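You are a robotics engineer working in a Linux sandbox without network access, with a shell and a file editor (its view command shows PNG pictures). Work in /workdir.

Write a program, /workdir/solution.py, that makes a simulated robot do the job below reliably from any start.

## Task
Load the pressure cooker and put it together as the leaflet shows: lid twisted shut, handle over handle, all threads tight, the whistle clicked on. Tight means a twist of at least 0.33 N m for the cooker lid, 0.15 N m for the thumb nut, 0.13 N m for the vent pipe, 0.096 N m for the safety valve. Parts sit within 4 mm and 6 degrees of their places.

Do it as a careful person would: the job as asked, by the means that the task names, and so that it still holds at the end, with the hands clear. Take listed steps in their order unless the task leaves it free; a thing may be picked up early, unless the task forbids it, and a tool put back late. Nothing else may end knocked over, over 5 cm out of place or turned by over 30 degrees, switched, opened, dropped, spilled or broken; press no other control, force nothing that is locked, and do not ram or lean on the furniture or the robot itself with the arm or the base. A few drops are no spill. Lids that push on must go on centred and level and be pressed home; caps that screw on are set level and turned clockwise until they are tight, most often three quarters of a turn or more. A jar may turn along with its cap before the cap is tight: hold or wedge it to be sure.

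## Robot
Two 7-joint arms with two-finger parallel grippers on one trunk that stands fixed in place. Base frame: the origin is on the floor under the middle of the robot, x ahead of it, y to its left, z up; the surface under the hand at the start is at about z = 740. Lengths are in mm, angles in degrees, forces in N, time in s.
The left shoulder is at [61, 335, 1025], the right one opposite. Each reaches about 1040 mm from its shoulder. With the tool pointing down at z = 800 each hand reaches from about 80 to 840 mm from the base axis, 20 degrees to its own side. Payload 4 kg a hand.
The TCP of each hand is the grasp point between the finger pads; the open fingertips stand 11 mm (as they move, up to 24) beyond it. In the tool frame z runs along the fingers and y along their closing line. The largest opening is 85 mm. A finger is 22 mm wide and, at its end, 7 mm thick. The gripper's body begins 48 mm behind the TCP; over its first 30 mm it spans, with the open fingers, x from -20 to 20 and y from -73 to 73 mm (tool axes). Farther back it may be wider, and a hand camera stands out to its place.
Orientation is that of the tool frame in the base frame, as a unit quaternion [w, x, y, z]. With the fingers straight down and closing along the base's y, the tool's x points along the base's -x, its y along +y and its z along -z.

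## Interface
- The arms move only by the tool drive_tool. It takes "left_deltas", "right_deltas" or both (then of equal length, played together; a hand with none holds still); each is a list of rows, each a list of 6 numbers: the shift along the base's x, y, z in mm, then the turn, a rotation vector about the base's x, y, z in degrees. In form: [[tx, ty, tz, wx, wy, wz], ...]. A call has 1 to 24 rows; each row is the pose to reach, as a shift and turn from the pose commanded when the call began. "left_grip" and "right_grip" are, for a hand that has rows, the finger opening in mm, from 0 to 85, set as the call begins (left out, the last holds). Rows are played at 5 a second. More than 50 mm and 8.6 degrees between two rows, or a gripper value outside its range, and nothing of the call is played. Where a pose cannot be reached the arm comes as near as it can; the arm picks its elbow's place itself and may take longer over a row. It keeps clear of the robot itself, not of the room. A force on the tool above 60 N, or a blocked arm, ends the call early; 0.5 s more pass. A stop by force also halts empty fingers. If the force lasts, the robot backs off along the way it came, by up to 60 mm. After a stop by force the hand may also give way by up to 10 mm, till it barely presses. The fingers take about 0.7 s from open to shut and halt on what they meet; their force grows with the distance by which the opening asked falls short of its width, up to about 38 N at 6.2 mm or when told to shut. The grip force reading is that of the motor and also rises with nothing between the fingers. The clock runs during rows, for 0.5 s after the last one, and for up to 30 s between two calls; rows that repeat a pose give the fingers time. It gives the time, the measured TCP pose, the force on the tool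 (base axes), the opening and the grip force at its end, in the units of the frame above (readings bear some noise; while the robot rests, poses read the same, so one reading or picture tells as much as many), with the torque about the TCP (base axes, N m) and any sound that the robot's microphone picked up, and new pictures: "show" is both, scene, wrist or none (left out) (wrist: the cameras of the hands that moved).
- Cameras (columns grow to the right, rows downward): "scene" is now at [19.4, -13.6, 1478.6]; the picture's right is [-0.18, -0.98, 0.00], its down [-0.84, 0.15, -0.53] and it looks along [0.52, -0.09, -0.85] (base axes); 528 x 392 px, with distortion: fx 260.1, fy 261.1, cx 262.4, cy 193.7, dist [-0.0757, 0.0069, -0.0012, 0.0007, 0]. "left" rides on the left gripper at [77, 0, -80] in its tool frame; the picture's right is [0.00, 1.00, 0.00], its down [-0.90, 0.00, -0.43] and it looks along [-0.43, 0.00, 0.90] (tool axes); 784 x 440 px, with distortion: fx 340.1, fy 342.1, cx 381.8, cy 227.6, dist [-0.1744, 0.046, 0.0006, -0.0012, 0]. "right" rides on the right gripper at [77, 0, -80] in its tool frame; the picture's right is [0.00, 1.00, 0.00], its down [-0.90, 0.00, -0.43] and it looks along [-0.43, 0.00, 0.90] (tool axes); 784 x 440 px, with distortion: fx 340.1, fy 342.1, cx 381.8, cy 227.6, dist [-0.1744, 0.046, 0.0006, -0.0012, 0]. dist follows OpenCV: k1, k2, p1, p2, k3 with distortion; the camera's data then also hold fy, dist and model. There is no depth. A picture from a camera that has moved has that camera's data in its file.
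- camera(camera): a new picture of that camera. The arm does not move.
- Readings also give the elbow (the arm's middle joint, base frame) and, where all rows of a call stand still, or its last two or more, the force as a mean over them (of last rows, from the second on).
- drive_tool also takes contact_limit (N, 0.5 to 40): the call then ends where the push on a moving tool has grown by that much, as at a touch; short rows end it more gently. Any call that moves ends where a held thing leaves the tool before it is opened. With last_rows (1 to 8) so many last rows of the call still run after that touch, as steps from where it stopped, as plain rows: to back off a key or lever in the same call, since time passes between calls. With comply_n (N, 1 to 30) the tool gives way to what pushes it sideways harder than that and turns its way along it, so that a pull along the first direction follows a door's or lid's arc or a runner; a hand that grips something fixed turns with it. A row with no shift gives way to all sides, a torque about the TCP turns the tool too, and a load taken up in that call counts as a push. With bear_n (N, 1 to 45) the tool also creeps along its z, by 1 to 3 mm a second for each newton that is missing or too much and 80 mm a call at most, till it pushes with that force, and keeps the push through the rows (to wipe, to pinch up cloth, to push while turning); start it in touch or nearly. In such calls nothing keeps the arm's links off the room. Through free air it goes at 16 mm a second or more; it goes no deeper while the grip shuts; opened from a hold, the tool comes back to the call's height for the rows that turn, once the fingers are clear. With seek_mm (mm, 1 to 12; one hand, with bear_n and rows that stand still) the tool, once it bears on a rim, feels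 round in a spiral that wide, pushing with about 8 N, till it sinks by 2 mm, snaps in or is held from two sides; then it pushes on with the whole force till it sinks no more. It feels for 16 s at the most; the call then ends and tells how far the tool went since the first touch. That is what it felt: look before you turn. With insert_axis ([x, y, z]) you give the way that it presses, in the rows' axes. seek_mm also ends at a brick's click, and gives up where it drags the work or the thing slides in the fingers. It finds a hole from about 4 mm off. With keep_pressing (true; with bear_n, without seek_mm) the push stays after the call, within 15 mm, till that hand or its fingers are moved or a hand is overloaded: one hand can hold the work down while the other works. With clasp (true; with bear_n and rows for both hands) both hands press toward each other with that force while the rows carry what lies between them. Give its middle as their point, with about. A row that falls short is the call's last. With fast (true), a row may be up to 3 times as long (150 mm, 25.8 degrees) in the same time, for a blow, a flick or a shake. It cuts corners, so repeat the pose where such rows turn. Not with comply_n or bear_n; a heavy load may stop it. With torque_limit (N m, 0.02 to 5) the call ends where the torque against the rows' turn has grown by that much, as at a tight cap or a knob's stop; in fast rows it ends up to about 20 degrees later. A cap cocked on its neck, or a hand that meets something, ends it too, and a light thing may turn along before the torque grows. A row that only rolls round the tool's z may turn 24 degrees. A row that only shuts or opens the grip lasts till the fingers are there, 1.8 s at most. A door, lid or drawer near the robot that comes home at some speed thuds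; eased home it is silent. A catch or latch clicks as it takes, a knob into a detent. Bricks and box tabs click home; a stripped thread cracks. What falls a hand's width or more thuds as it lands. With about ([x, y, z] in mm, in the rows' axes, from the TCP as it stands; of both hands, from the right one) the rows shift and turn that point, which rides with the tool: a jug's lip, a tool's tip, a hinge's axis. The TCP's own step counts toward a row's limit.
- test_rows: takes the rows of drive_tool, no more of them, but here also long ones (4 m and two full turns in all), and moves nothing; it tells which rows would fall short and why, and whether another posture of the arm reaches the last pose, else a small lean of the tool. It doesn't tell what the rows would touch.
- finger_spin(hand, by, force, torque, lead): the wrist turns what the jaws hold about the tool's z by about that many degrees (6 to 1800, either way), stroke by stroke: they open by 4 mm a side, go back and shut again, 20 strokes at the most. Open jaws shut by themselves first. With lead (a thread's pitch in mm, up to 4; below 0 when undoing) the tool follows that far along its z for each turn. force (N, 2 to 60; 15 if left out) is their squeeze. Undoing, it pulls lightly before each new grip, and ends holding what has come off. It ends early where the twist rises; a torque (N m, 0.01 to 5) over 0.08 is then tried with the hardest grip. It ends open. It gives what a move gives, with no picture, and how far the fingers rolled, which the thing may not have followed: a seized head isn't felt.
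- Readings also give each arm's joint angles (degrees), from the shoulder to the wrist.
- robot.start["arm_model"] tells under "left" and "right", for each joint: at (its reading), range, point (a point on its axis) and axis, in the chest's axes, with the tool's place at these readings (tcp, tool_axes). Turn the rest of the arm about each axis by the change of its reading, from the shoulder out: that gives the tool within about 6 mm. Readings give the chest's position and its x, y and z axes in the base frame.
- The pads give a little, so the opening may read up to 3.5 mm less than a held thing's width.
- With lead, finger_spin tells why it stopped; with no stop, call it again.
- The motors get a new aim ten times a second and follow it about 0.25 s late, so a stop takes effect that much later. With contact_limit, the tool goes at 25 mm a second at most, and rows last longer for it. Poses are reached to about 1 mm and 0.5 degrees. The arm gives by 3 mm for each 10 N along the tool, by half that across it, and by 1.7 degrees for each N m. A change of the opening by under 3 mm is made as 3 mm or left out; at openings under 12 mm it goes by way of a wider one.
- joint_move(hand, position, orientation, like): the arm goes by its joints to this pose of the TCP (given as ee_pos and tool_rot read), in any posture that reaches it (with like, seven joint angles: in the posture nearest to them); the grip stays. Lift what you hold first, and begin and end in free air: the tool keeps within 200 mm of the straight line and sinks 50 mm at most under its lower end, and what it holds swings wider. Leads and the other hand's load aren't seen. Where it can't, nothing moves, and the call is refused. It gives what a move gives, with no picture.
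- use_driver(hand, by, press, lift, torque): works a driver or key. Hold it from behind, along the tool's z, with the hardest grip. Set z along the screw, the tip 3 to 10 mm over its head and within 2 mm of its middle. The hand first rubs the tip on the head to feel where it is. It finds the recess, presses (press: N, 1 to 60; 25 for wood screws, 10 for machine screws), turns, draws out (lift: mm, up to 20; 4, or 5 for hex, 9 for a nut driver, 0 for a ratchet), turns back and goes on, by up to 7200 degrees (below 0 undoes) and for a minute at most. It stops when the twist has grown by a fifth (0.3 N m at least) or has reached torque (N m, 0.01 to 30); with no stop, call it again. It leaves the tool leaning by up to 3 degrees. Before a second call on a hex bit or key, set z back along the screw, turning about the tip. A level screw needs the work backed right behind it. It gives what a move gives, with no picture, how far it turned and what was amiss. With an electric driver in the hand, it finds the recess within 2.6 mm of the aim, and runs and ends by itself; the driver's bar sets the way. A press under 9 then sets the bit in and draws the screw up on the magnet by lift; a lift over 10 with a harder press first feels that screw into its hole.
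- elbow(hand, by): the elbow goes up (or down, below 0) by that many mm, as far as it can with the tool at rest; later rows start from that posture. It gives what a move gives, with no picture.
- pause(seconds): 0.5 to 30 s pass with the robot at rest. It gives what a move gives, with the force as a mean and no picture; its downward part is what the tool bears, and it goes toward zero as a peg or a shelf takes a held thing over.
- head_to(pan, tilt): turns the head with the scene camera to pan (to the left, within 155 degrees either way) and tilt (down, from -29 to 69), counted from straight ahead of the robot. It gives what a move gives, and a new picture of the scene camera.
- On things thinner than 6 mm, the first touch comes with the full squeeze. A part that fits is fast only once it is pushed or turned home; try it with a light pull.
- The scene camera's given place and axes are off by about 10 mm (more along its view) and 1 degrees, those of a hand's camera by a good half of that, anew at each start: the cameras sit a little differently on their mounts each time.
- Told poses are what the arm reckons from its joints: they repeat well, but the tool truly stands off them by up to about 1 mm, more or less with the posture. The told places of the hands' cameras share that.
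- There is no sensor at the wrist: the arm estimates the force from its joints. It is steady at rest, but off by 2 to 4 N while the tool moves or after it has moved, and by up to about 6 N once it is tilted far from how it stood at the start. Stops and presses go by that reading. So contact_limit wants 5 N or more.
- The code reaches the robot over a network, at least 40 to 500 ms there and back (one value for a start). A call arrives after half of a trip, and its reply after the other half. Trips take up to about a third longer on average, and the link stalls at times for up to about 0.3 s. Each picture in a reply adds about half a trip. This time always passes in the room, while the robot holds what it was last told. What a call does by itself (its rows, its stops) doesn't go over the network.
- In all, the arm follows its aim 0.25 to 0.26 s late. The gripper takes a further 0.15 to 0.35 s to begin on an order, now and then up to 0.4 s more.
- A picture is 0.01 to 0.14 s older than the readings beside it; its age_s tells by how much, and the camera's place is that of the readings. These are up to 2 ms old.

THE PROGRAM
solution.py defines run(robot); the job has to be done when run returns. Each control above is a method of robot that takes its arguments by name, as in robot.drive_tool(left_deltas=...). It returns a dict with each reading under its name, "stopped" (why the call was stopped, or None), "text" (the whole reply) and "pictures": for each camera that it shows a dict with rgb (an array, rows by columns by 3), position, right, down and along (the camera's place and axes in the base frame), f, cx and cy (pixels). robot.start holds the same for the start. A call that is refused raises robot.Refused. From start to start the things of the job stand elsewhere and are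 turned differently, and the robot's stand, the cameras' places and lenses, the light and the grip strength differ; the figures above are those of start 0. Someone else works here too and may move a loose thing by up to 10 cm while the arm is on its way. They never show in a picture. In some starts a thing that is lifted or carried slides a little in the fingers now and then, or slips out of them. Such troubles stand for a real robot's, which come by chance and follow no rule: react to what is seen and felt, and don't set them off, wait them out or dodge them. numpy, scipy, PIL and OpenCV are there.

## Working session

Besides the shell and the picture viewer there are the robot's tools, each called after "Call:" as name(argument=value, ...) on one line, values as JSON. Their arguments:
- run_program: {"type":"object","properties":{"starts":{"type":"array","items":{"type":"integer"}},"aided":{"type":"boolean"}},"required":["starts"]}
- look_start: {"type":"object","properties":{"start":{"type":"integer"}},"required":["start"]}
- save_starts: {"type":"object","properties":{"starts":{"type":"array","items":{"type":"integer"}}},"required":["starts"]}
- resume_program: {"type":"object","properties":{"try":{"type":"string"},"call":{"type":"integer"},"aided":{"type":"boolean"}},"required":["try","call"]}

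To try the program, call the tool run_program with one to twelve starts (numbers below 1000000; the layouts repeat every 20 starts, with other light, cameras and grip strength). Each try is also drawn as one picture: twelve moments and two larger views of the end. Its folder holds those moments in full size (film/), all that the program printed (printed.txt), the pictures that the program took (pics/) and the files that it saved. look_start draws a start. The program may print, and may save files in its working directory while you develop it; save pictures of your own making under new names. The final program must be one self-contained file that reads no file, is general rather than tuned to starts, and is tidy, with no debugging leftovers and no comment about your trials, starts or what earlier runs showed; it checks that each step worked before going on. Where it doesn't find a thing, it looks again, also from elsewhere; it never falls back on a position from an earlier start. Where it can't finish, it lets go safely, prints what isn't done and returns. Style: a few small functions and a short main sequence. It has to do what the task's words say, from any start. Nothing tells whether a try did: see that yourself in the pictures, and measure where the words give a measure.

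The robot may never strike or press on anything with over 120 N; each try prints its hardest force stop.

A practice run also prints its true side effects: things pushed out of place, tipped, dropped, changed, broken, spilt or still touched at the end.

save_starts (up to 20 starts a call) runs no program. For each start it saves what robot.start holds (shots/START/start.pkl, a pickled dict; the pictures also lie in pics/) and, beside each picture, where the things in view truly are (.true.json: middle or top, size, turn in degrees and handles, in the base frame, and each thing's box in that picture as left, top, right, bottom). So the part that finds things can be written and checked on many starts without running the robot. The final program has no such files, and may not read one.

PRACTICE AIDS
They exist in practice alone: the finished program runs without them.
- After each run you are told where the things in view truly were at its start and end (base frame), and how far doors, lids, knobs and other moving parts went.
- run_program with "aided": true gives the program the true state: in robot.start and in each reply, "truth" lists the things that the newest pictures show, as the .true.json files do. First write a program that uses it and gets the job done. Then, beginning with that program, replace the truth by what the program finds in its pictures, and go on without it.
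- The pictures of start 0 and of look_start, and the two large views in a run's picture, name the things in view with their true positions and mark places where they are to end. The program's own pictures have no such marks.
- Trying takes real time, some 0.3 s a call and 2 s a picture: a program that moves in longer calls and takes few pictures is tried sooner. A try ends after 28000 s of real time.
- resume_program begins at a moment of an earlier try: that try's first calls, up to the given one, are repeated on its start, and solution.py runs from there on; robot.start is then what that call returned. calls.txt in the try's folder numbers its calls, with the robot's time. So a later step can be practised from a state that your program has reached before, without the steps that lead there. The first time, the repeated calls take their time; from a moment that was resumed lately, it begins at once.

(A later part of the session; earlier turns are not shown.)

View /workdir/pics/a.png

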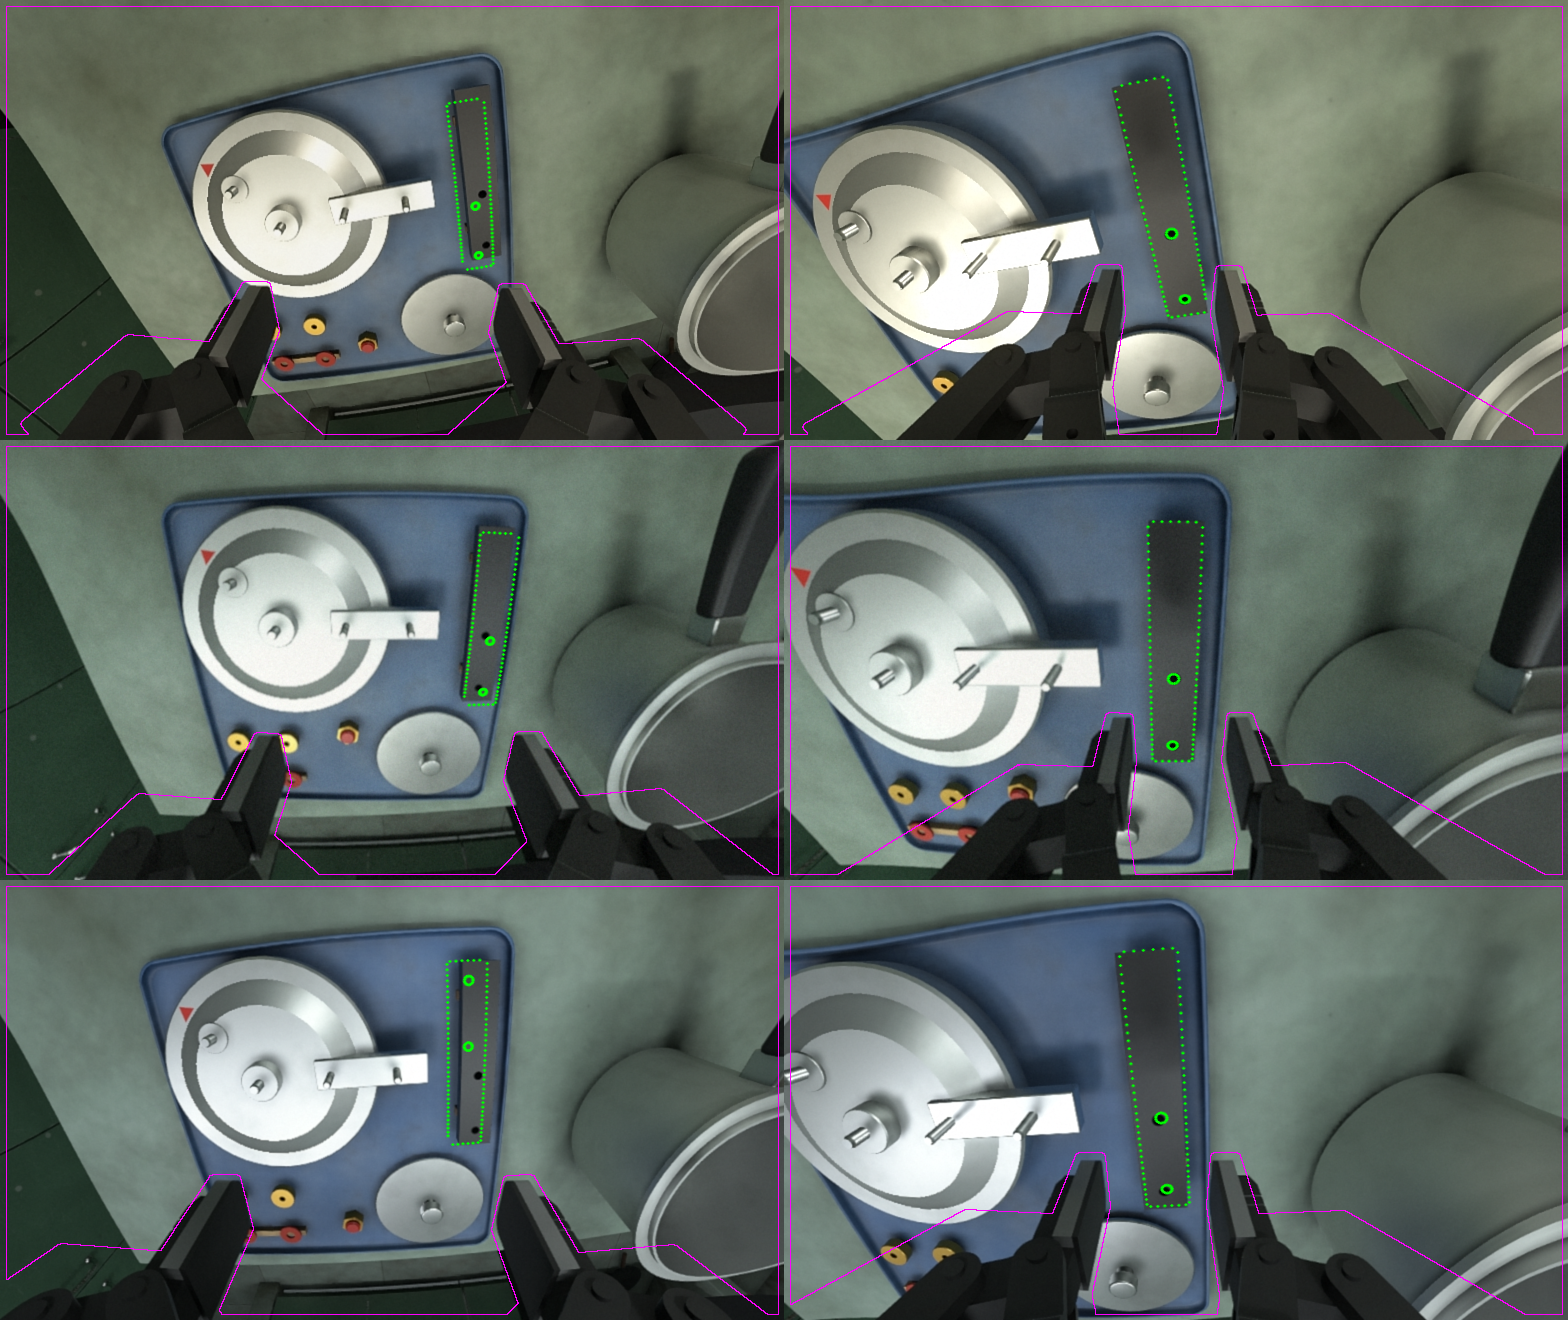

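```bash
cd /workdir; ls; ls dev; cat dev/mk.sh; cat dev/p1_geo.py dev/p2_shapes.py
```

```text
dev
pics
runs
shots
solution.py
start0
arm0.py
base.py
c1.py
c2.py
d0.py
d1.py
dbg.py
dims.py
e1.py
e2.py
e3.py
e4.py
e5.py
e6.py
h.py
lay.py
lay2.py
m1.py
m2.py
m3.py
m4.py
m5.py
m6.py
m_left0.pkl
m_left12.pkl
m_left18.pkl
m_left19.pkl
m_left6.pkl
m_left7.pkl
m_right0.pkl
m_right12.pkl
m_right18.pkl
m_right19.pkl
m_right6.pkl
m_right7.pkl
mk.sh
mont.py
mount_left0.pkl
mount_left18.pkl
mount_left19.pkl
mount_left6.pkl
mount_left7.pkl
mount_right0.pkl
mount_right19.pkl
mount_right6.pkl
p1_geo.py
p2_shapes.py
p3_vis.py
p4_cal.py
p5_arm.py
t1.py
t2.py
t3.py
t4.py
t5.py
t6.py
u1.py
u2.py
u3.py
u4.py
u5.py
v0.py
#!/bin/bash
cat "$@" > /workdir/solution.py
"""Loads a pressure cooker and puts it together with two arms and their hand cameras.

Poses are 4x4 matrices in the base frame (mm, degrees). A part's frame lies in the middle of its
bottom. A hand's frame lies at its TCP, with z up when the fingers point down, y along the closing
line and the camera on the -x side.
"""
import cv2
import numpy as np
from numpy.linalg import inv, norm
from scipy.ndimage import gaussian_filter1d
from scipy.spatial.transform import Rotation

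TABLE, TRAY, TRAVEL = 740., 744., 990.
REACH, WRIST, FINGERTIP = 726., 309.5, 23.5
CAMERA = np.array([-77., 0., 80.])
FLIP = np.diag([-1., 1., -1.])


class Trouble(Exception):
    """A step went wrong."""


# ---------------------------------------------------------------- geometry

def pose(x=0., y=0., z=0., rx=0., ry=0., rz=0.):
    T = np.eye(4)
    T[:3, :3], T[:3, 3] = cv2.Rodrigues(np.radians([rx, ry, rz]))[0], (x, y, z)
    return T


def apply(T, points):
    return np.asarray(points, float) @ T[:3, :3].T + T[:3, 3]


def rotvec(R):
    return Rotation.from_matrix(R).as_rotvec(degrees=True)


def heading(v):
    return np.degrees(np.arctan2(v[1], v[0]))


def wrap(angle, period=360.):
    return (angle + period / 2) % period - period / 2


def lean(T):
    """The turn about a level axis that takes the vertical to T's z."""
    axis = np.cross([0, 0, 1], T[:3, 2])
    return axis / (norm(axis) + 1e-12) * np.degrees(np.arccos(np.clip(T[2, 2], -1, 1)))


def yaw(T):
    return heading(pose(0, 0, 0, *-lean(T))[:3, :3] @ T[:3, 0])


def level(T, z=None, facing=None):
    """T set upright, at another height or heading if these are given."""
    return pose(T[0, 3], T[1, 3], T[2, 3] if z is None else z, rz=yaw(T) if facing is None else facing)


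def apart(A, B):
    return norm(A[:2, 3] - B[:2, 3])


# ---------------------------------------------------------------- what the parts look like
# An edge is a row of point, tangent and the side from which it shows (zero: from any side).

def ring(r, z, side=0, at=(0, 0)):
    a = np.linspace(0, 2 * np.pi, int(14 + r), endpoint=False)
    c, s, o = np.cos(a), np.sin(a), 0 * a
    return np.c_[r * c + at[0], r * s + at[1], o + z, -s, c, o, side * c, side * s, o]


def outline(corners, z, side=0, gap=4.):
    """The edges along a chain of corners that runs counter-clockwise."""
    rows = []
    for a, b in zip(np.array(corners[:-1], float), np.array(corners[1:], float)):
        n = max(3, int(norm(b - a) / gap))
        tx, ty = (b - a) / norm(b - a)
        rows += [[*(a + (b - a) * (i + .5) / n), z, tx, ty, 0, side * ty, -side * tx, 0] for i in range(n)]
    return np.array(rows)


def bar(x0, x1, half, z, side=0):
    return outline([(x0, -half), (x1, -half), (x1, half), (x0, half), (x0, -half)], z, side)


def hexagon(z, side=0):
    return outline([11.4 * np.array([np.cos(a), np.sin(a)]) for a in np.radians(range(0, 361, 60))], z, side)


def moved(T, edges):
    return np.c_[apply(T, edges[:, :3]), edges[:, 3:6] @ T[:3, :3].T, edges[:, 6:] @ T[:3, :3].T]


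class Shape:
    """Edges, and patches (colour, points that have it, points that have not).

    A shape that is not round repeats after period degrees and has a round core to be found by first.
    """

    def __init__(self, edges, *patches, period=0, core=None, rim=0.):
        self.edges, self.patches, self.period, self.core = np.vstack(edges), patches, period, core or self
        self.size, self.rim = norm(self.edges[:, :2], axis=1).max(), rim


RED, YELLOW, DARK, PALE, GREY = range(5)
SKIRT = [ring(91.3, 16, -1), ring(75, 18), ring(57, 27)]
BOSS = (-35.3, 35.3)
SPOKES = [moved(pose(rz=a), outline([(50, 4), (4, 4), (4, 50)], 5)) for a in (0, 90, 180, 270)]
GRIP_BAR = [bar(-75.7, 75.7, 13.7, 12, -1), bar(-75.7, 75.7, 13.7, 0, 1)]
POT_HANDLE = np.vstack([outline([(98, -13), (195, -13), (195, 13), (98, 13)], z, side) for z, side in ((98, -1), (87, 1))])
POT_DARK = DARK, bar(105, 185, 6, 95), outline([(105, -24), (205, -24), (205, 24), (105, 24)], 95)
POT_RIM = [ring(87.2, 125.2, -1), ring(75, 130)]
SEALED_RIM = [ring(86.8, 131, -1), ring(78.6, 131), ring(75, 130)]

POT = Shape([*POT_RIM, POT_HANDLE], POT_DARK, period=360, core=Shape(POT_RIM))
SEALED_POT = Shape([*SEALED_RIM, POT_HANDLE], POT_DARK, period=360, core=Shape(SEALED_RIM))
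TRIVET = Shape([ring(54.3, 16), *SPOKES], period=90, core=Shape([ring(54.3, 16)]), rim=2.)
DAL = Shape([ring(55, 42.7)], (YELLOW, ring(35, 26), ring(64, 42)), rim=1.5)
RICE = Shape([ring(55, 42.7)], (PALE, ring(35, 26), ring(64, 42)), (GREY, ring(35, 26), ring(64, 42)), rim=1.5)
COVER = Shape([ring(55.4, 7.3), ring(10.7, 25)], (PALE, ring(40, 7), ring(64, 7)))
GASKET = Shape([ring(86.5, 6, -1), ring(86.5, .5, 1), ring(78.5, 6, 1), ring(78.5, .5, -1)],
               (DARK, ring(82.6, 4), np.r_[ring(72, 4), ring(94, 4)]))
LID = Shape([*SKIRT, ring(14, 39), ring(12, 28.5, 0, BOSS), bar(42, 128, 12, 30.5)], period=360, core=Shape(SKIRT))
HANDLE = Shape([*GRIP_BAR, ring(3.2, 12, 0, (-62, 0)), ring(3.2, 12, 0, (-12, 0))],
               (DARK, bar(-68, 68, 7, 12), bar(-84, 84, 21, 6)), period=360,
               core=Shape([ring(13.7, 12)[:1]], (DARK, ring(8, 12), ring(26, 6))))
NUT = Shape([ring(12, 12, -1), ring(12, 0, 1), ring(3, 12)], (YELLOW, ring(7.5, 12), np.r_[ring(18, 6), ring(1, 12)]))
WASHER = Shape([ring(12, 2.4, -1), ring(12, 0, 1), ring(4.25, 2.4, 1)], (RED, ring(8, 2.4), np.r_[ring(16, 2), ring(1, 2)]))
VALVE_CAP = RED, np.r_[ring(1, 15.5), ring(5, 15.5)], ring(12, 12)
VALVE_BODY = YELLOW, ring(9, 11), ring(17, 6)
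VALVE = Shape([hexagon(12, -1), hexagon(0, 1), ring(8, 15.5, -1)], VALVE_CAP, VALVE_BODY, period=60,
              core=Shape([ring(8, 15.5)], VALVE_CAP, VALVE_BODY))
VENT_BODY = GREY, np.r_[ring(7, 12), ring(2, 30)], ring(18, 4)
VENT = Shape([hexagon(12.8), hexagon(0, 1), ring(3.7, 32)], VENT_BODY, period=60,
             core=Shape([ring(10.4, 12.8), ring(3.7, 32)], VENT_BODY))
WHISTLE = Shape([ring(10.5, 32, -1), ring(13, 1.5, 1), ring(12, 23, 1)], (DARK, np.r_[ring(2, 33), ring(8, 33)], ring(19, 28)))
```

```bash
cd /workdir; cat dev/p3_vis.py dev/p4_cal.py
```

```text
# ---------------------------------------------------------------- seeing

class View:
    """A picture from a hand's camera; mount corrects the told place of the camera."""

    def __init__(self, picture, mount):
        self.lens, self.told = picture, np.eye(4)
        self.told[:3, :3] = Rotation.from_matrix(np.c_[picture['right'], picture['down'], picture['along']]).as_matrix()
        self.told[:3, 3] = picture['position']
        self.pose = self.told @ mount
        rgb = cv2.GaussianBlur(picture['rgb'].astype(np.float32), (0, 0), .7) + 4
        self.image = np.sqrt(rgb / 255)
        self.free = np.zeros(rgb.shape[:2], np.uint8)
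        self.free[6:-6, 6:-6] = 1
        (r, g, b), top, low = cv2.split(rgb), rgb.max(2), rgb.min(2)
        self.colours = np.array([np.clip((r - np.maximum(g, b)) / top, .2, .5) / .25,
                                 np.clip((np.minimum(r, g) - b) / top, .05, .4) / .25,
                                 -np.log(top) / .5, np.log(low) / .4, -np.clip((top - low) / top, .05, .3) / .1])
        gx, gy = (cv2.Sobel(self.image, -1, *d, scale=1 / 8) for d in ((1, 0), (0, 1)))
        self.grain = np.dstack([(gx * gx - gy * gy).sum(2), (2 * gx * gy).sum(2)])
        self.grain /= (gx * gx + gy * gy).sum(2)[..., None] + .012 ** 2

    def local(self, points):
        return (points - self.pose[:3, 3]) @ self.pose[:3, :3]

    def pixels(self, local):
        depth = np.maximum(local[..., 2], 1)
        x, y = local[..., 0] / depth, local[..., 1] / depth
        k1, k2, p1, p2, k3 = map(float, self.lens['dist'])
        r = np.minimum(x * x + y * y, 3)
        g = 1 + r * (k1 + r * (k2 + r * k3))
        return np.stack([self.lens['f'] * (x * g + 2 * p1 * x * y + p2 * (r + 2 * x * x)) + self.lens['cx'],
                         self.lens['fy'] * (y * g + p1 * (r + 2 * y * y) + 2 * p2 * x * y) + self.lens['cy']], -1)

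    def project(self, points):
        return self.pixels(self.local(points))

    def scale(self, T):
        return self.lens['f'] / norm(self.local(T[:3, 3]))

    def index(self, uv):
        rows, columns = self.free.shape
        return (uv[..., 1] + .5).clip(0, rows - 1).astype(int), (uv[..., 0] + .5).clip(0, columns - 1).astype(int)

    def hide(self, points, margin=3):
        """Marks what lies behind these points' hull as hidden."""
        hull = cv2.convexHull(self.project(points).round().astype(np.int32))
        cv2.fillConvexPoly(self.free, hull, 0)
        cv2.polylines(self.free, [hull], True, 0, 2 * margin)

    def hide_fingers(self, hand, width):
        half = width / 2
        tip = 15 * (half / 42.5) ** 2.3 - 23
        for s in (-1, 1):
            self.hide(apply(hand, [(x, s * y, z) for x in (-11, 11) for y in (half, half + 8) for z in (tip, tip + 40)]))
            self.hide(apply(hand, [(x, s * y, z) for x in (-19, 19)
                                   for y, z in ((half, tip + 38), (half + 27, tip + 38), (10, 55), (75, 55))]))

    def match(self, shape, T, shifts, blur=1.):
        """How well the shape fits at T, shifted by each of the shifts: 0 to 1."""
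        shifts = (shifts @ self.pose[:3, :3]).astype(np.float32)[:, None]

        def sample(rows, most):
            rows = moved(T, rows[::1 + len(rows) // most])
            local = self.local(rows[:, :3]).astype(np.float32) + shifts
            at = self.index(self.pixels(local))
            shows = self.free[at] * (-(local * (rows[:, 6:] @ self.pose[:3, :3])).sum(2) >= 0)
            return rows, local, at, shows / np.maximum(shows.sum(1, keepdims=True), .3 * len(rows))

        if getattr(self, 'blur', None) != blur:
            self.blur, self.blurred = blur, cv2.GaussianBlur(self.grain, (0, 0), blur) * np.hypot(1, blur / 1.4)
        rows, local, at, weight = sample(shape.edges, 90)
        t = rows[:, 3:6] @ self.pose[:3, :3]
        u, v = (t[:, i] - t[:, 2] * local[..., i] / local[..., 2] for i in (0, 1))
        grain = self.blurred[at]
        score = (weight * (grain[..., 0] * (v * v - u * u) - grain[..., 1] * 2 * u * v) / (u * u + v * v + 1e-6)).sum(1)
        score = .2 + .8 * score.clip(0, 1)
        for colour, inside, outside in shape.patches:
            (*_, a, wa), (*_, b, wb) = sample(inside, 24), sample(outside, 24)
            seen = wa.sum(1) * wb.sum(1)
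            contrast = (self.colours[colour][a] * wa).sum(1) * wb.sum(1) - (self.colours[colour][b] * wb).sum(1) * wa.sum(1)
            score = score * (.3 + .7 * seen * np.tanh(1.5 * contrast.clip(0)))
        return score

    def search(self, shape, T, radius):
        """The best place of the shape within radius of T, in T's plane, and its score."""
        scale = self.scale(T)
        step = max(np.clip(shape.size / 25, 1.2, 2.5), 1.6 / scale)
        blur = max(1., .6 * step * scale)
        grid = np.mgrid[-radius:radius + .1:step, -radius:radius + .1:step].reshape(2, -1).T
        shifts = grid[norm(grid, axis=1) <= radius] @ T[:3, :2].T
        scores = np.concatenate([self.match(shape.core, T, part, blur) for part in np.array_split(shifts, 1 + len(shifts) // 5000)])
        turns = wrap(np.arange(0, shape.period or 1, np.degrees(1.5 * step / shape.size)), shape.period or 360)
        shifts = shifts[np.argsort(-scores)[:min(len(shifts) // 6 + 1, 1000)]]
        scores = np.array([self.match(shape, T @ pose(rz=a), shifts, blur) for a in turns])
        i, j = np.unravel_index(scores.argmax(), scores.shape)
        return pose(*shifts[j]) @ T @ pose(rz=turns[i]), scores[i, j]

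    def trace(self, shape, T, reach):
        """For the edge points that show: the points, the pixels of the picture's edges near them, normals, weights."""
        edges, rows = shape.edges, moved(T, shape.edges)
        uv = self.project(rows[:, :3])
        keep = (self.free[self.index(uv)] > 0) & (((self.pose[:3, 3] - rows[:, :3]) * rows[:, 6:]).sum(1) >= 0)
        if not keep.any():
            return edges[keep, :3], uv[keep], uv[keep], np.zeros(0)
        rows, uv = rows[keep], uv[keep]
        along = self.project(rows[:, :3] + .1 * rows[:, 3:6]) - uv
        along /= norm(along, axis=1, keepdims=True)
        normal = along[:, ::-1] * [1, -1]
        d = np.arange(-reach - 4, reach + 4.01, .5)
        line = uv[:, None] + d[:, None] * normal[:, None]
        profile = sum(cv2.remap(self.image, (line + k * along[:, None]).astype(np.float32), None, cv2.INTER_CUBIC)
                      for k in (-1.5, 0, 1.5)) / 3
        slope = norm(profile[:, 2:] - profile[:, :-2], axis=2)
        if shape.rim:
            slope = gaussian_filter1d(slope, np.hypot(2.4, shape.rim * self.scale(T)))
        before, here, after, d = slope[:, 6:-8], slope[:, 7:-7], slope[:, 8:-6], d[8:-8]
        peaks = here * (here >= before) * (here >= after) * np.exp(-.7 * (d / reach) ** 2)
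        best = np.arange(len(uv)), peaks.argmax(1)
        fine = (before - after)[best] / np.minimum((before - 2 * here + after)[best], -1e-6)
        offset = d[best[1]] + .25 * fine.clip(-1, 1)
        return edges[keep, :3], uv + offset[:, None] * normal, normal, (peaks[best] / .03 - .25).clip(0, 1)

    def misses(self, T, points, uv, normal, weight):
        return ((self.project(apply(T, points)) - uv) * normal).sum(1)

    def met(self, shape, T):
        """The share of the shape's edge points that lie on edges of the picture."""
        trace = self.trace(shape, T, 3)
        good = (trace[3] > .2) & (abs(self.misses(T, *trace)) < 1 + .25 * self.scale(T))
        return good.sum() / max(len(good), .25 * len(shape.edges))


def solve(errors, weight, x, spread, scale, rounds=4):
    """Robust least squares: makes errors(x) small while x stays within about spread of zero."""
    for _ in range(rounds):
        e = errors(x)
        J = np.array([errors(x + .01 * unit) - e for unit in np.eye(len(x))]).T / .01
        w = weight / (1 + (e / scale) ** 2)
        x = x - np.linalg.solve(J.T @ (w[:, None] * J) + np.diag(spread ** -2.), J.T @ (w * e) + x / spread ** 2)
    return x


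def refine(views, shape, T, spread=(5, 5, 2, 1, 1, 5), pivot=None, reaches=(6, 3, 2)):
    """Fits the shape's edges to the views, from T on; gives the pose and the worst view's share of edges met.

    spread tells how far it may shift along and turn about the axes of pivot (T itself, if none).
    """
    pivot = T if pivot is None else pivot
    offset, x = inv(pivot) @ T, np.zeros(6)
    for reach in reaches:
        traces = [view.trace(shape, pivot @ pose(*x) @ offset, reach) for view in views]
        weight = np.concatenate([trace[3] for trace in traces])

        def errors(x):
            T = pivot @ pose(*x) @ offset
            return np.concatenate([view.misses(T, *trace) for view, trace in zip(views, traces)])

        x = solve(errors, weight, x, np.array(spread, float), reach / 4)
    T = pivot @ pose(*x) @ offset
    return T, min(view.met(shape, T) for view in views)


def calibrate(views, shape, T):
    """Finds how the camera truly sits on its hand from views of one thing near T.

    Gives the mount, the thing's pose and the worst view's share of edges that were met.
    """
    def errors(x):
        for view in views:
            view.pose = view.told @ pose(*x[:6])
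        return np.concatenate([view.misses(T @ pose(*x[6:]), *trace) for view, trace in zip(views, traces)])

    x, spread = np.zeros(12), np.array([6, 6, 10, .7, .7, .7, 30, 30, .3, .1, .1, 5])
    for reach in (50, 10, 6, 3, 2):
        if reach > 10:
            found = [max((view.search(shape.core, T @ pose(z=z), reach) for z in range(-24, 25, 6)), key=lambda f: f[1])[0]
                     for view in views]
            traces = [view.trace(shape.core, place, 4) for view, place in zip(views, found)]
        else:
            traces = [view.trace(shape, T @ pose(*x[6:]), reach) for view in views]
        x = solve(errors, np.concatenate([trace[3] for trace in traces]), x, spread, reach / 4, rounds=6)
        errors(x)
    T = T @ pose(*x[6:])
    return pose(*x[:6]), level(T), min(view.met(shape, T) for view in views)
```

```bash
cd /workdir; cat dev/p5_arm.py dev/d0.py dev/d1.py dev/h.py
```

```text
# ---------------------------------------------------------------- moving

class Arm:
    def __init__(self, robot, name):
        self.robot, self.name = robot, name
        self.side = 1 if name == 'left' else -1
        self.shoulder = np.array([61., 335. * self.side, 1025.])
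        self.mount, self.part, self.held, self.heard = np.eye(4), None, None, ''
        self.read(robot.start)

    def read(self, reply):
        def get(key):
            return np.array(reply[f'{self.name}_{key}'], float)

        self.pose = pose(*get('ee_pos'))
        self.pose[:3, :3] = Rotation.from_quat(np.roll(get('tool_rot'), -1)).as_matrix() @ FLIP
        self.aim, self.width, self.joints = self.pose, float(get('gripper_width')), get('joint angles')
        self.force, self.torque = get('contact_force'), get('torque')
        self.heard += ' '.join(line for line in reply['text'].split('\n') if line.startswith('heard'))
        return reply

    def bearing(self, T):
        return heading(T[:3, 3] - self.shoulder)

    def easy_yaw(self, T):
        """The yaw at T that puts the wrist in the middle of its range."""
        return self.bearing(T) + 180

    def overreach(self, T):
        return norm(apply(T, [0, 0, WRIST]) - self.shoulder) - REACH

    def within_reach(self, T):
        back = pose(rz=self.bearing(T))[:3, 0] * -3
        for _ in range(100):
            if self.overreach(T) < -4:
                break
            T = pose(*back) @ T
        return T

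    def drive(self, path, grip=None, **options):
        """Plays one row for each pose; tells whether they were played to their end."""
        aim = self.aim
        options[self.name + '_deltas'] = [[*(T - aim)[:3, 3].tolist(), *rotvec(T[:3, :3] @ aim[:3, :3].T).tolist()] for T in path]
        if grip is not None:
            options[self.name + '_grip'] = float(grip)
        reply = self.read(self.robot.drive_tool(**options))
        whole = not reply['stopped'] and 'short by' not in reply['text']
        if whole and 'bear_n' not in options:
            self.aim = path[-1]
        if self.part and (self.width < self.part.width - 2.5 or 'left the tool' in reply['text']):
            name, self.part = self.part.name, None
            raise Trouble(f'the {name} slipped from the fingers')
        return whole

    def move(self, *goals, step=45., swing=8., rest=0, **options):
        """Goes in straight lines through the goals, turning the way that the wrist allows."""
        path, start, roll = [], self.aim, self.joints[6]
        for goal in goals:
            spin = wrap(yaw(goal) - yaw(start))
            roll -= self.side * (spin - wrap(self.bearing(goal) - self.bearing(start)))
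            if abs(roll) > 190:
                spin, roll = spin + 360 * self.side * np.sign(roll), wrap(roll)
            way, tilt = (goal - start)[:3, 3], lean(goal) - lean(start)
            rows = int(np.ceil(max(1, norm(way) / step, np.hypot(spin, norm(tilt)) / swing)))
            path += [pose(*start[:3, 3] + t * way, *lean(start) + t * tilt) @ pose(rz=yaw(start) + t * spin)
                     for t in np.arange(1, rows + 1) / rows]
            start = goal
        path += [start] * rest
        return all(self.drive(path[i:i + 24], **options) for i in range(0, len(path), 24))

    def go(self, *goals, **options):
        if not self.move(*goals, **options):
            raise Trouble(f'the {self.name} arm did not get where it was sent')

    def travel(self, goal, **options):
        """Goes up, across and down, over everything if the way is long."""
        def raised(T):
            return self.within_reach(pose(z=max(0, height - T[2, 3])) @ T)

        height = TRAVEL if apart(self.aim, goal) > 150 else min(TRAVEL, max(self.aim[2, 3], goal[2, 3]))
        stops = [raised(T) for T in (self.aim, goal) if T[2, 3] < height - 1]
        self.go(*stops, goal, step=30 if self.part else 45, rest=1, **options)

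    def rise(self, by, **options):
        return self.move(self.within_reach(pose(z=by) @ self.aim), step=25, **options)

    def lower(self, by, force=6, step=2.):
        """Goes down until it touches, by so much at most."""
        return not self.move(pose(z=-by) @ self.aim, step=step, contact_limit=force)

    def grip(self, opening):
        if opening:
            self.part = None
        self.move(self.aim, grip=opening)
        return self.width

    def park(self):
        goal = pose(400, 400 * self.side, 1080, rz=120 * self.side)
        if self.aim[2, 3] < TRAVEL:
            self.rise(TRAVEL - self.aim[2, 3])
        if self.joints[6] < 0 and apart(self.aim, goal) > 1:
            turn = np.roll(Rotation.from_matrix(goal[:3, :3] @ FLIP).as_quat(), 1)
            try:
                self.read(self.robot.joint_move(hand=self.name, position=goal[:3, 3].tolist(), orientation=turn.tolist(),
                                                like=[-10, 12, 0, 85, 0, 85, 50]))
            except self.robot.Refused:
                pass
        self.move(goal)

    def vantage(self, target, distance, facing=None, aside=0., pitch=0.):
        """A pose from which the camera has the target well in view."""
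        facing = self.easy_yaw(target) if facing is None else facing
        out = pose(rz=self.bearing(target))[:3, 1]
        sight = np.array([.3, aside, -.95])
        for away in range(0, 41, 4):
            T = pose(*target[:3, 3], *-away * out) @ pose(rz=facing) @ pose(ry=-pitch) @ pose(*-distance * sight / norm(sight) - CAMERA)
            if self.overreach(T) < -8:
                break
        return self.within_reach(T)

    def look(self, place=None, **options):
        """Takes a picture, from place if one is given, and measures anew how a held part lies in the hand."""
        if place is not None:
            self.travel(place, **options)
        view = View(self.robot.camera(camera=self.name)['pictures'][self.name], self.mount)
        view.hide_fingers(self.pose, self.width)
        if self.part:
            shape, T = self.part.shape, self.pose @ self.held
            fits = [refine([view], shape, start, (2, .5, 1.5, 1, 3, 2), self.pose @ pose(z=-18), reaches)
                    for start, reaches in ((T, (5, 3, 2)), (T, (16, 8, 4, 2)), (view.search(shape, T, 10)[0], (8, 4, 2)))]
            T, met = max(fits, key=lambda fit: fit[1] + .08 * (fit is fits[0]))
            if met > .4:
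                self.held = inv(self.pose) @ T
            view.hide(apply(self.pose @ self.held, self.part.hull), 5)
        return view


import pickle
np.set_printoptions(precision=1, suppress=True, linewidth=200)
STD = ('clock', 'left_', 'right_', 'chest', 'head', 'left joints', 'right joints', 'taken', 'fingers rolled', 'strokes')
LOG = open('dev.txt', 'w')
def log(*a):
    print(*a, file=LOG, flush=True)
class Spy:
    def __init__(s, robot):
        s._r, s.start, s.Refused, s.n, s.truth, s.clock = robot, robot.start, robot.Refused, 0, [], 0
        s.log = open('log.txt', 'w')
    def __getattr__(s, name):
        def f(**kw):
            try: r = getattr(s._r, name)(**kw)
            except s.Refused as e:
                log('  REFUSED', name, e); raise
            s.n += 1; s.clock = r.get('clock', s.clock)
            if r.get('pictures'): s.truth = r.get('truth') or []
            s.log.write(f'#{s.n} {name} { {k: (np.round(v[-1], 1).tolist(), len(v)) if "deltas" in k else v for k, v in kw.items()} }\n{r["text"]}\n'); s.log.flush()
            extra = [l for l in r['text'].split('\n') if l and not l.startswith(STD) and not ('changed by as much' in l and 'hand on' not in l)]
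            if extra: log(f'  #{s.n} {name}:', ' | '.join(extra).replace('the commanded pose now lies on the row\'s line, as far along as the tool got', '').replace('the commanded pose is now the measured one', '')[:200])
            return r
        return f
def tpose(t):
    n = t['name']; z = t['foot_top_z'][0]
    if t['tilt'] and n not in ('pressure cooker', 'cooker lid'): z = t['centre'][2] - t['size'][2] / 2 + .5
    return pose(*t['centre'][:2], z, rz=t['yaw'] + 90) @ pose({'pressure cooker': -53.5, 'cooker lid': -18}.get(n, 0))
def fmt(T):
    return '[%.1f %.1f %.1f] y%.1f t%.1f' % (*T[:3, 3], yaw(T), norm(lean(T)))
def versus(robot, name, T, period=0):
    ts = [t for t in robot.truth if t['name'] == name]
    if not ts: return fmt(T)
    t = min(ts, key=lambda t: norm((tpose(t) - T)[:3, 3])); P = tpose(t)
    return fmt(T) + ' err %s' % (T - P)[:3, 3] + (' %.1f' % wrap(yaw(T) - yaw(P), period) if period else '') + (' tt%d' % t['tilt'] if t['tilt'] else '')
_look = Arm.look
def look(self, place=None, **options):
    before = self.held
    view = _look(self, place, **options)
    view.n = self.robot.n
    lens = {k: v for k, v in view.lens.items() if k != 'rgb'}
    part = self.part and self.part.name
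    pickle.dump(dict(lens=lens, png=cv2.imencode('.png', view.lens['rgb'])[1], hand=self.pose, width=self.width, mount=self.mount, arm=self.name,
                     part=part, before=before, held=self.held, truth=self.robot.truth), open('v%04d.pkl' % view.n, 'wb'))
    if part: log(f'  #{view.n} held', fmt(self.held), '|', versus(self.robot, part, self.pose @ self.held, self.part.shape.period))
    return view
Arm.look = look

SH={'pressure cooker':POT,'ring trivet':TRIVET,'dal pan':DAL,'rice pan':RICE,'pan cover':COVER,'gasket':GASKET,'cooker lid':LID,'lid handle':HANDLE,'thumb nut':NUT,'fibre washer':WASHER,'safety valve':VALVE,'vent pipe':VENT,'whistle weight':WHISTLE}
CALIBRATION = ((-100, 320, 0, 0), (-90, 210, .35, -15), (-30, 200, -.3, 10), (30, 300, 0, -20), (90, 210, .3, 0), (100, 320, -.4, 10))
def run(robot):
    robot = Spy(robot)
    L, R = Arm(robot, 'left'), Arm(robot, 'right')
    L.park(); R.park(); log(L.joints, R.joints)
    r = robot.head_to(pan=0, tilt=55); pickle.dump((r['pictures']['scene'], r['truth']), open('scene.pkl', 'wb'))
    T = {}
    for t in robot.truth: T.setdefault(t['name'], tpose(t))
    P, score = View(r['pictures']['scene'], np.eye(4)).search(POT, pose(500, 0, TABLE), 300)
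    log('scene', versus(robot, 'pressure cooker', P, 360), score)
    for arm, names in ((L, ('pan cover', 'cooker lid', 'lid handle', 'thumb nut', 'fibre washer', 'safety valve')), (R, ('ring trivet', 'dal pan', 'rice pan', 'gasket', 'vent pipe', 'whistle weight'))):
        top = P @ pose(z=125)
        views = [arm.look(arm.vantage(top, d, arm.easy_yaw(top) + arm.side * a, s, p), grip=85) for a, d, s, p in CALIBRATION]
        arm.mount, Q, met = calibrate(views, POT, P)
        log(arm.name, 'cal', views[0].n, arm.mount[:3, 3], rotvec(arm.mount[:3, :3]).round(2).tolist(), versus(robot, 'pressure cooker', Q, 360), 'met %.2f' % met)
        for y, z in ((227, 1120), (400, 1020)):
            v = arm.look(arm.within_reach(pose(P[0, 3], P[1, 3] + y * arm.side, z, rz=90 * arm.side)))
            log('survey', v.n)
            for t in robot.truth: T[t['name']] = tpose(t)
        for n in names:
            sh = SH[n]; top = T[n] @ pose(z=sh.edges[:, 2].max())
            v1 = arm.look(arm.vantage(top, 170 + 1.5 * sh.size, aside=.3), grip=85)
            Q, score = v1.search(sh, level(T[n], facing=0), 25)
            h = level(top, facing=arm.easy_yaw(top)) @ pose(0, -sh.size * (n in ('ring trivet', 'dal pan', 'rice pan', 'gasket')), 55 + .5 * sh.size)
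            v2 = arm.look(arm.within_reach(h), grip=38)
            Q, met = refine([v1, v2], sh, Q, (5, 5, 3, 3, 3, 5) if sh.size > 20 else (5, 5, 2, .5, .5, 8))
            log(n, v1.n, v2.n, versus(robot, n, Q, sh.period), 'score %.2f met %.2f' % (score, met))
        arm.park(); log(arm.joints)
    log('clock', robot.clock)
import pickle,time,sys,os
for f in ('p1_geo','p2_shapes','p3_vis','p4_cal'): exec(open(f'/workdir/dev/{f}.py').read())
np.set_printoptions(precision=1, suppress=True, linewidth=200)
SH={'pressure cooker':POT,'ring trivet':TRIVET,'dal pan':DAL,'rice pan':RICE,'pan cover':COVER,'gasket':GASKET,'cooker lid':LID,'lid handle':HANDLE,'thumb nut':NUT,'fibre washer':WASHER,'safety valve':VALVE,'vent pipe':VENT,'whistle weight':WHISTLE}
def tpose(t):
    n=t['name']; a=t['yaw']+90; z=t['foot_top_z'][0]
    if n=='lid handle': z=t['centre'][2]-6
    return pose(*t['centre'][:2],z,rz=a)@pose({'pressure cooker':-53.5,'cooker lid':-18}.get(n,0))
def oldmount(h,s):
    f=f'/workdir/dev/mount_{h}{s}.pkl'
    return pose(*pickle.load(open(f,'rb'))) if os.path.exists(f) else None
def load(f,mount):
    p,t=pickle.load(open('/workdir/runs/'+f+'.pkl','rb'))
    v=View(p,mount); P,R=p['tcp']; H=np.eye(4); H[:3,:3]=R@FLIP; H[:3,3]=P; v.hand=H; v.hide_fingers(H,p['width'])
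    return v,t
def draw(v,items,sc=2,crop=None,mask=True):
    im=v.lens['rgb'][...,::-1].copy()
    if mask: im[(cv2.morphologyEx(v.free,cv2.MORPH_GRADIENT,np.ones((2,2),np.uint8))>0)]=(255,0,255)
    im=cv2.resize(im,None,fx=sc,fy=sc,interpolation=cv2.INTER_CUBIC)
    for sh,T in items:
        pts=v.trace(sh,T,2)[0]
        for p in (v.project(apply(T,pts))+.5)*sc-.5: cv2.circle(im,tuple(np.round(p*16).astype(int)),14,(0,255,0),-1,cv2.LINE_AA,4)
    if crop is not None:
        c=(v.project(crop[0])*sc).astype(np.float32); im=cv2.getRectSubPix(im,crop[1],tuple(c))
    return im
def sheet(ims,cols,name='a'):
    while len(ims)%cols: ims.append(ims[0]*0)
    cv2.imwrite(f'/workdir/pics/{name}.png',np.vstack([np.hstack(ims[i:i+cols]) for i in range(0,len(ims),cols)]))
import glob
def vload(run,n,mount=None):
    d=pickle.load(open(glob.glob(f'/workdir/runs/{run}/v{n:04d}.pkl')[0],'rb'))
    lens=dict(d['lens'],rgb=cv2.imdecode(d['png'],1)); v=View(lens,d['mount'] if mount is None else mount); v.hide_fingers(d['hand'],d['width']); v.d=d; v.hand=d['hand']
    return v
def vnums(run): return sorted(int(f[-8:-4]) for f in glob.glob(f'/workdir/runs/{run}/v*.pkl'))
def vtruth(v,name): return [tpose(t) for t in v.d['truth'] if t['name']==name]
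```

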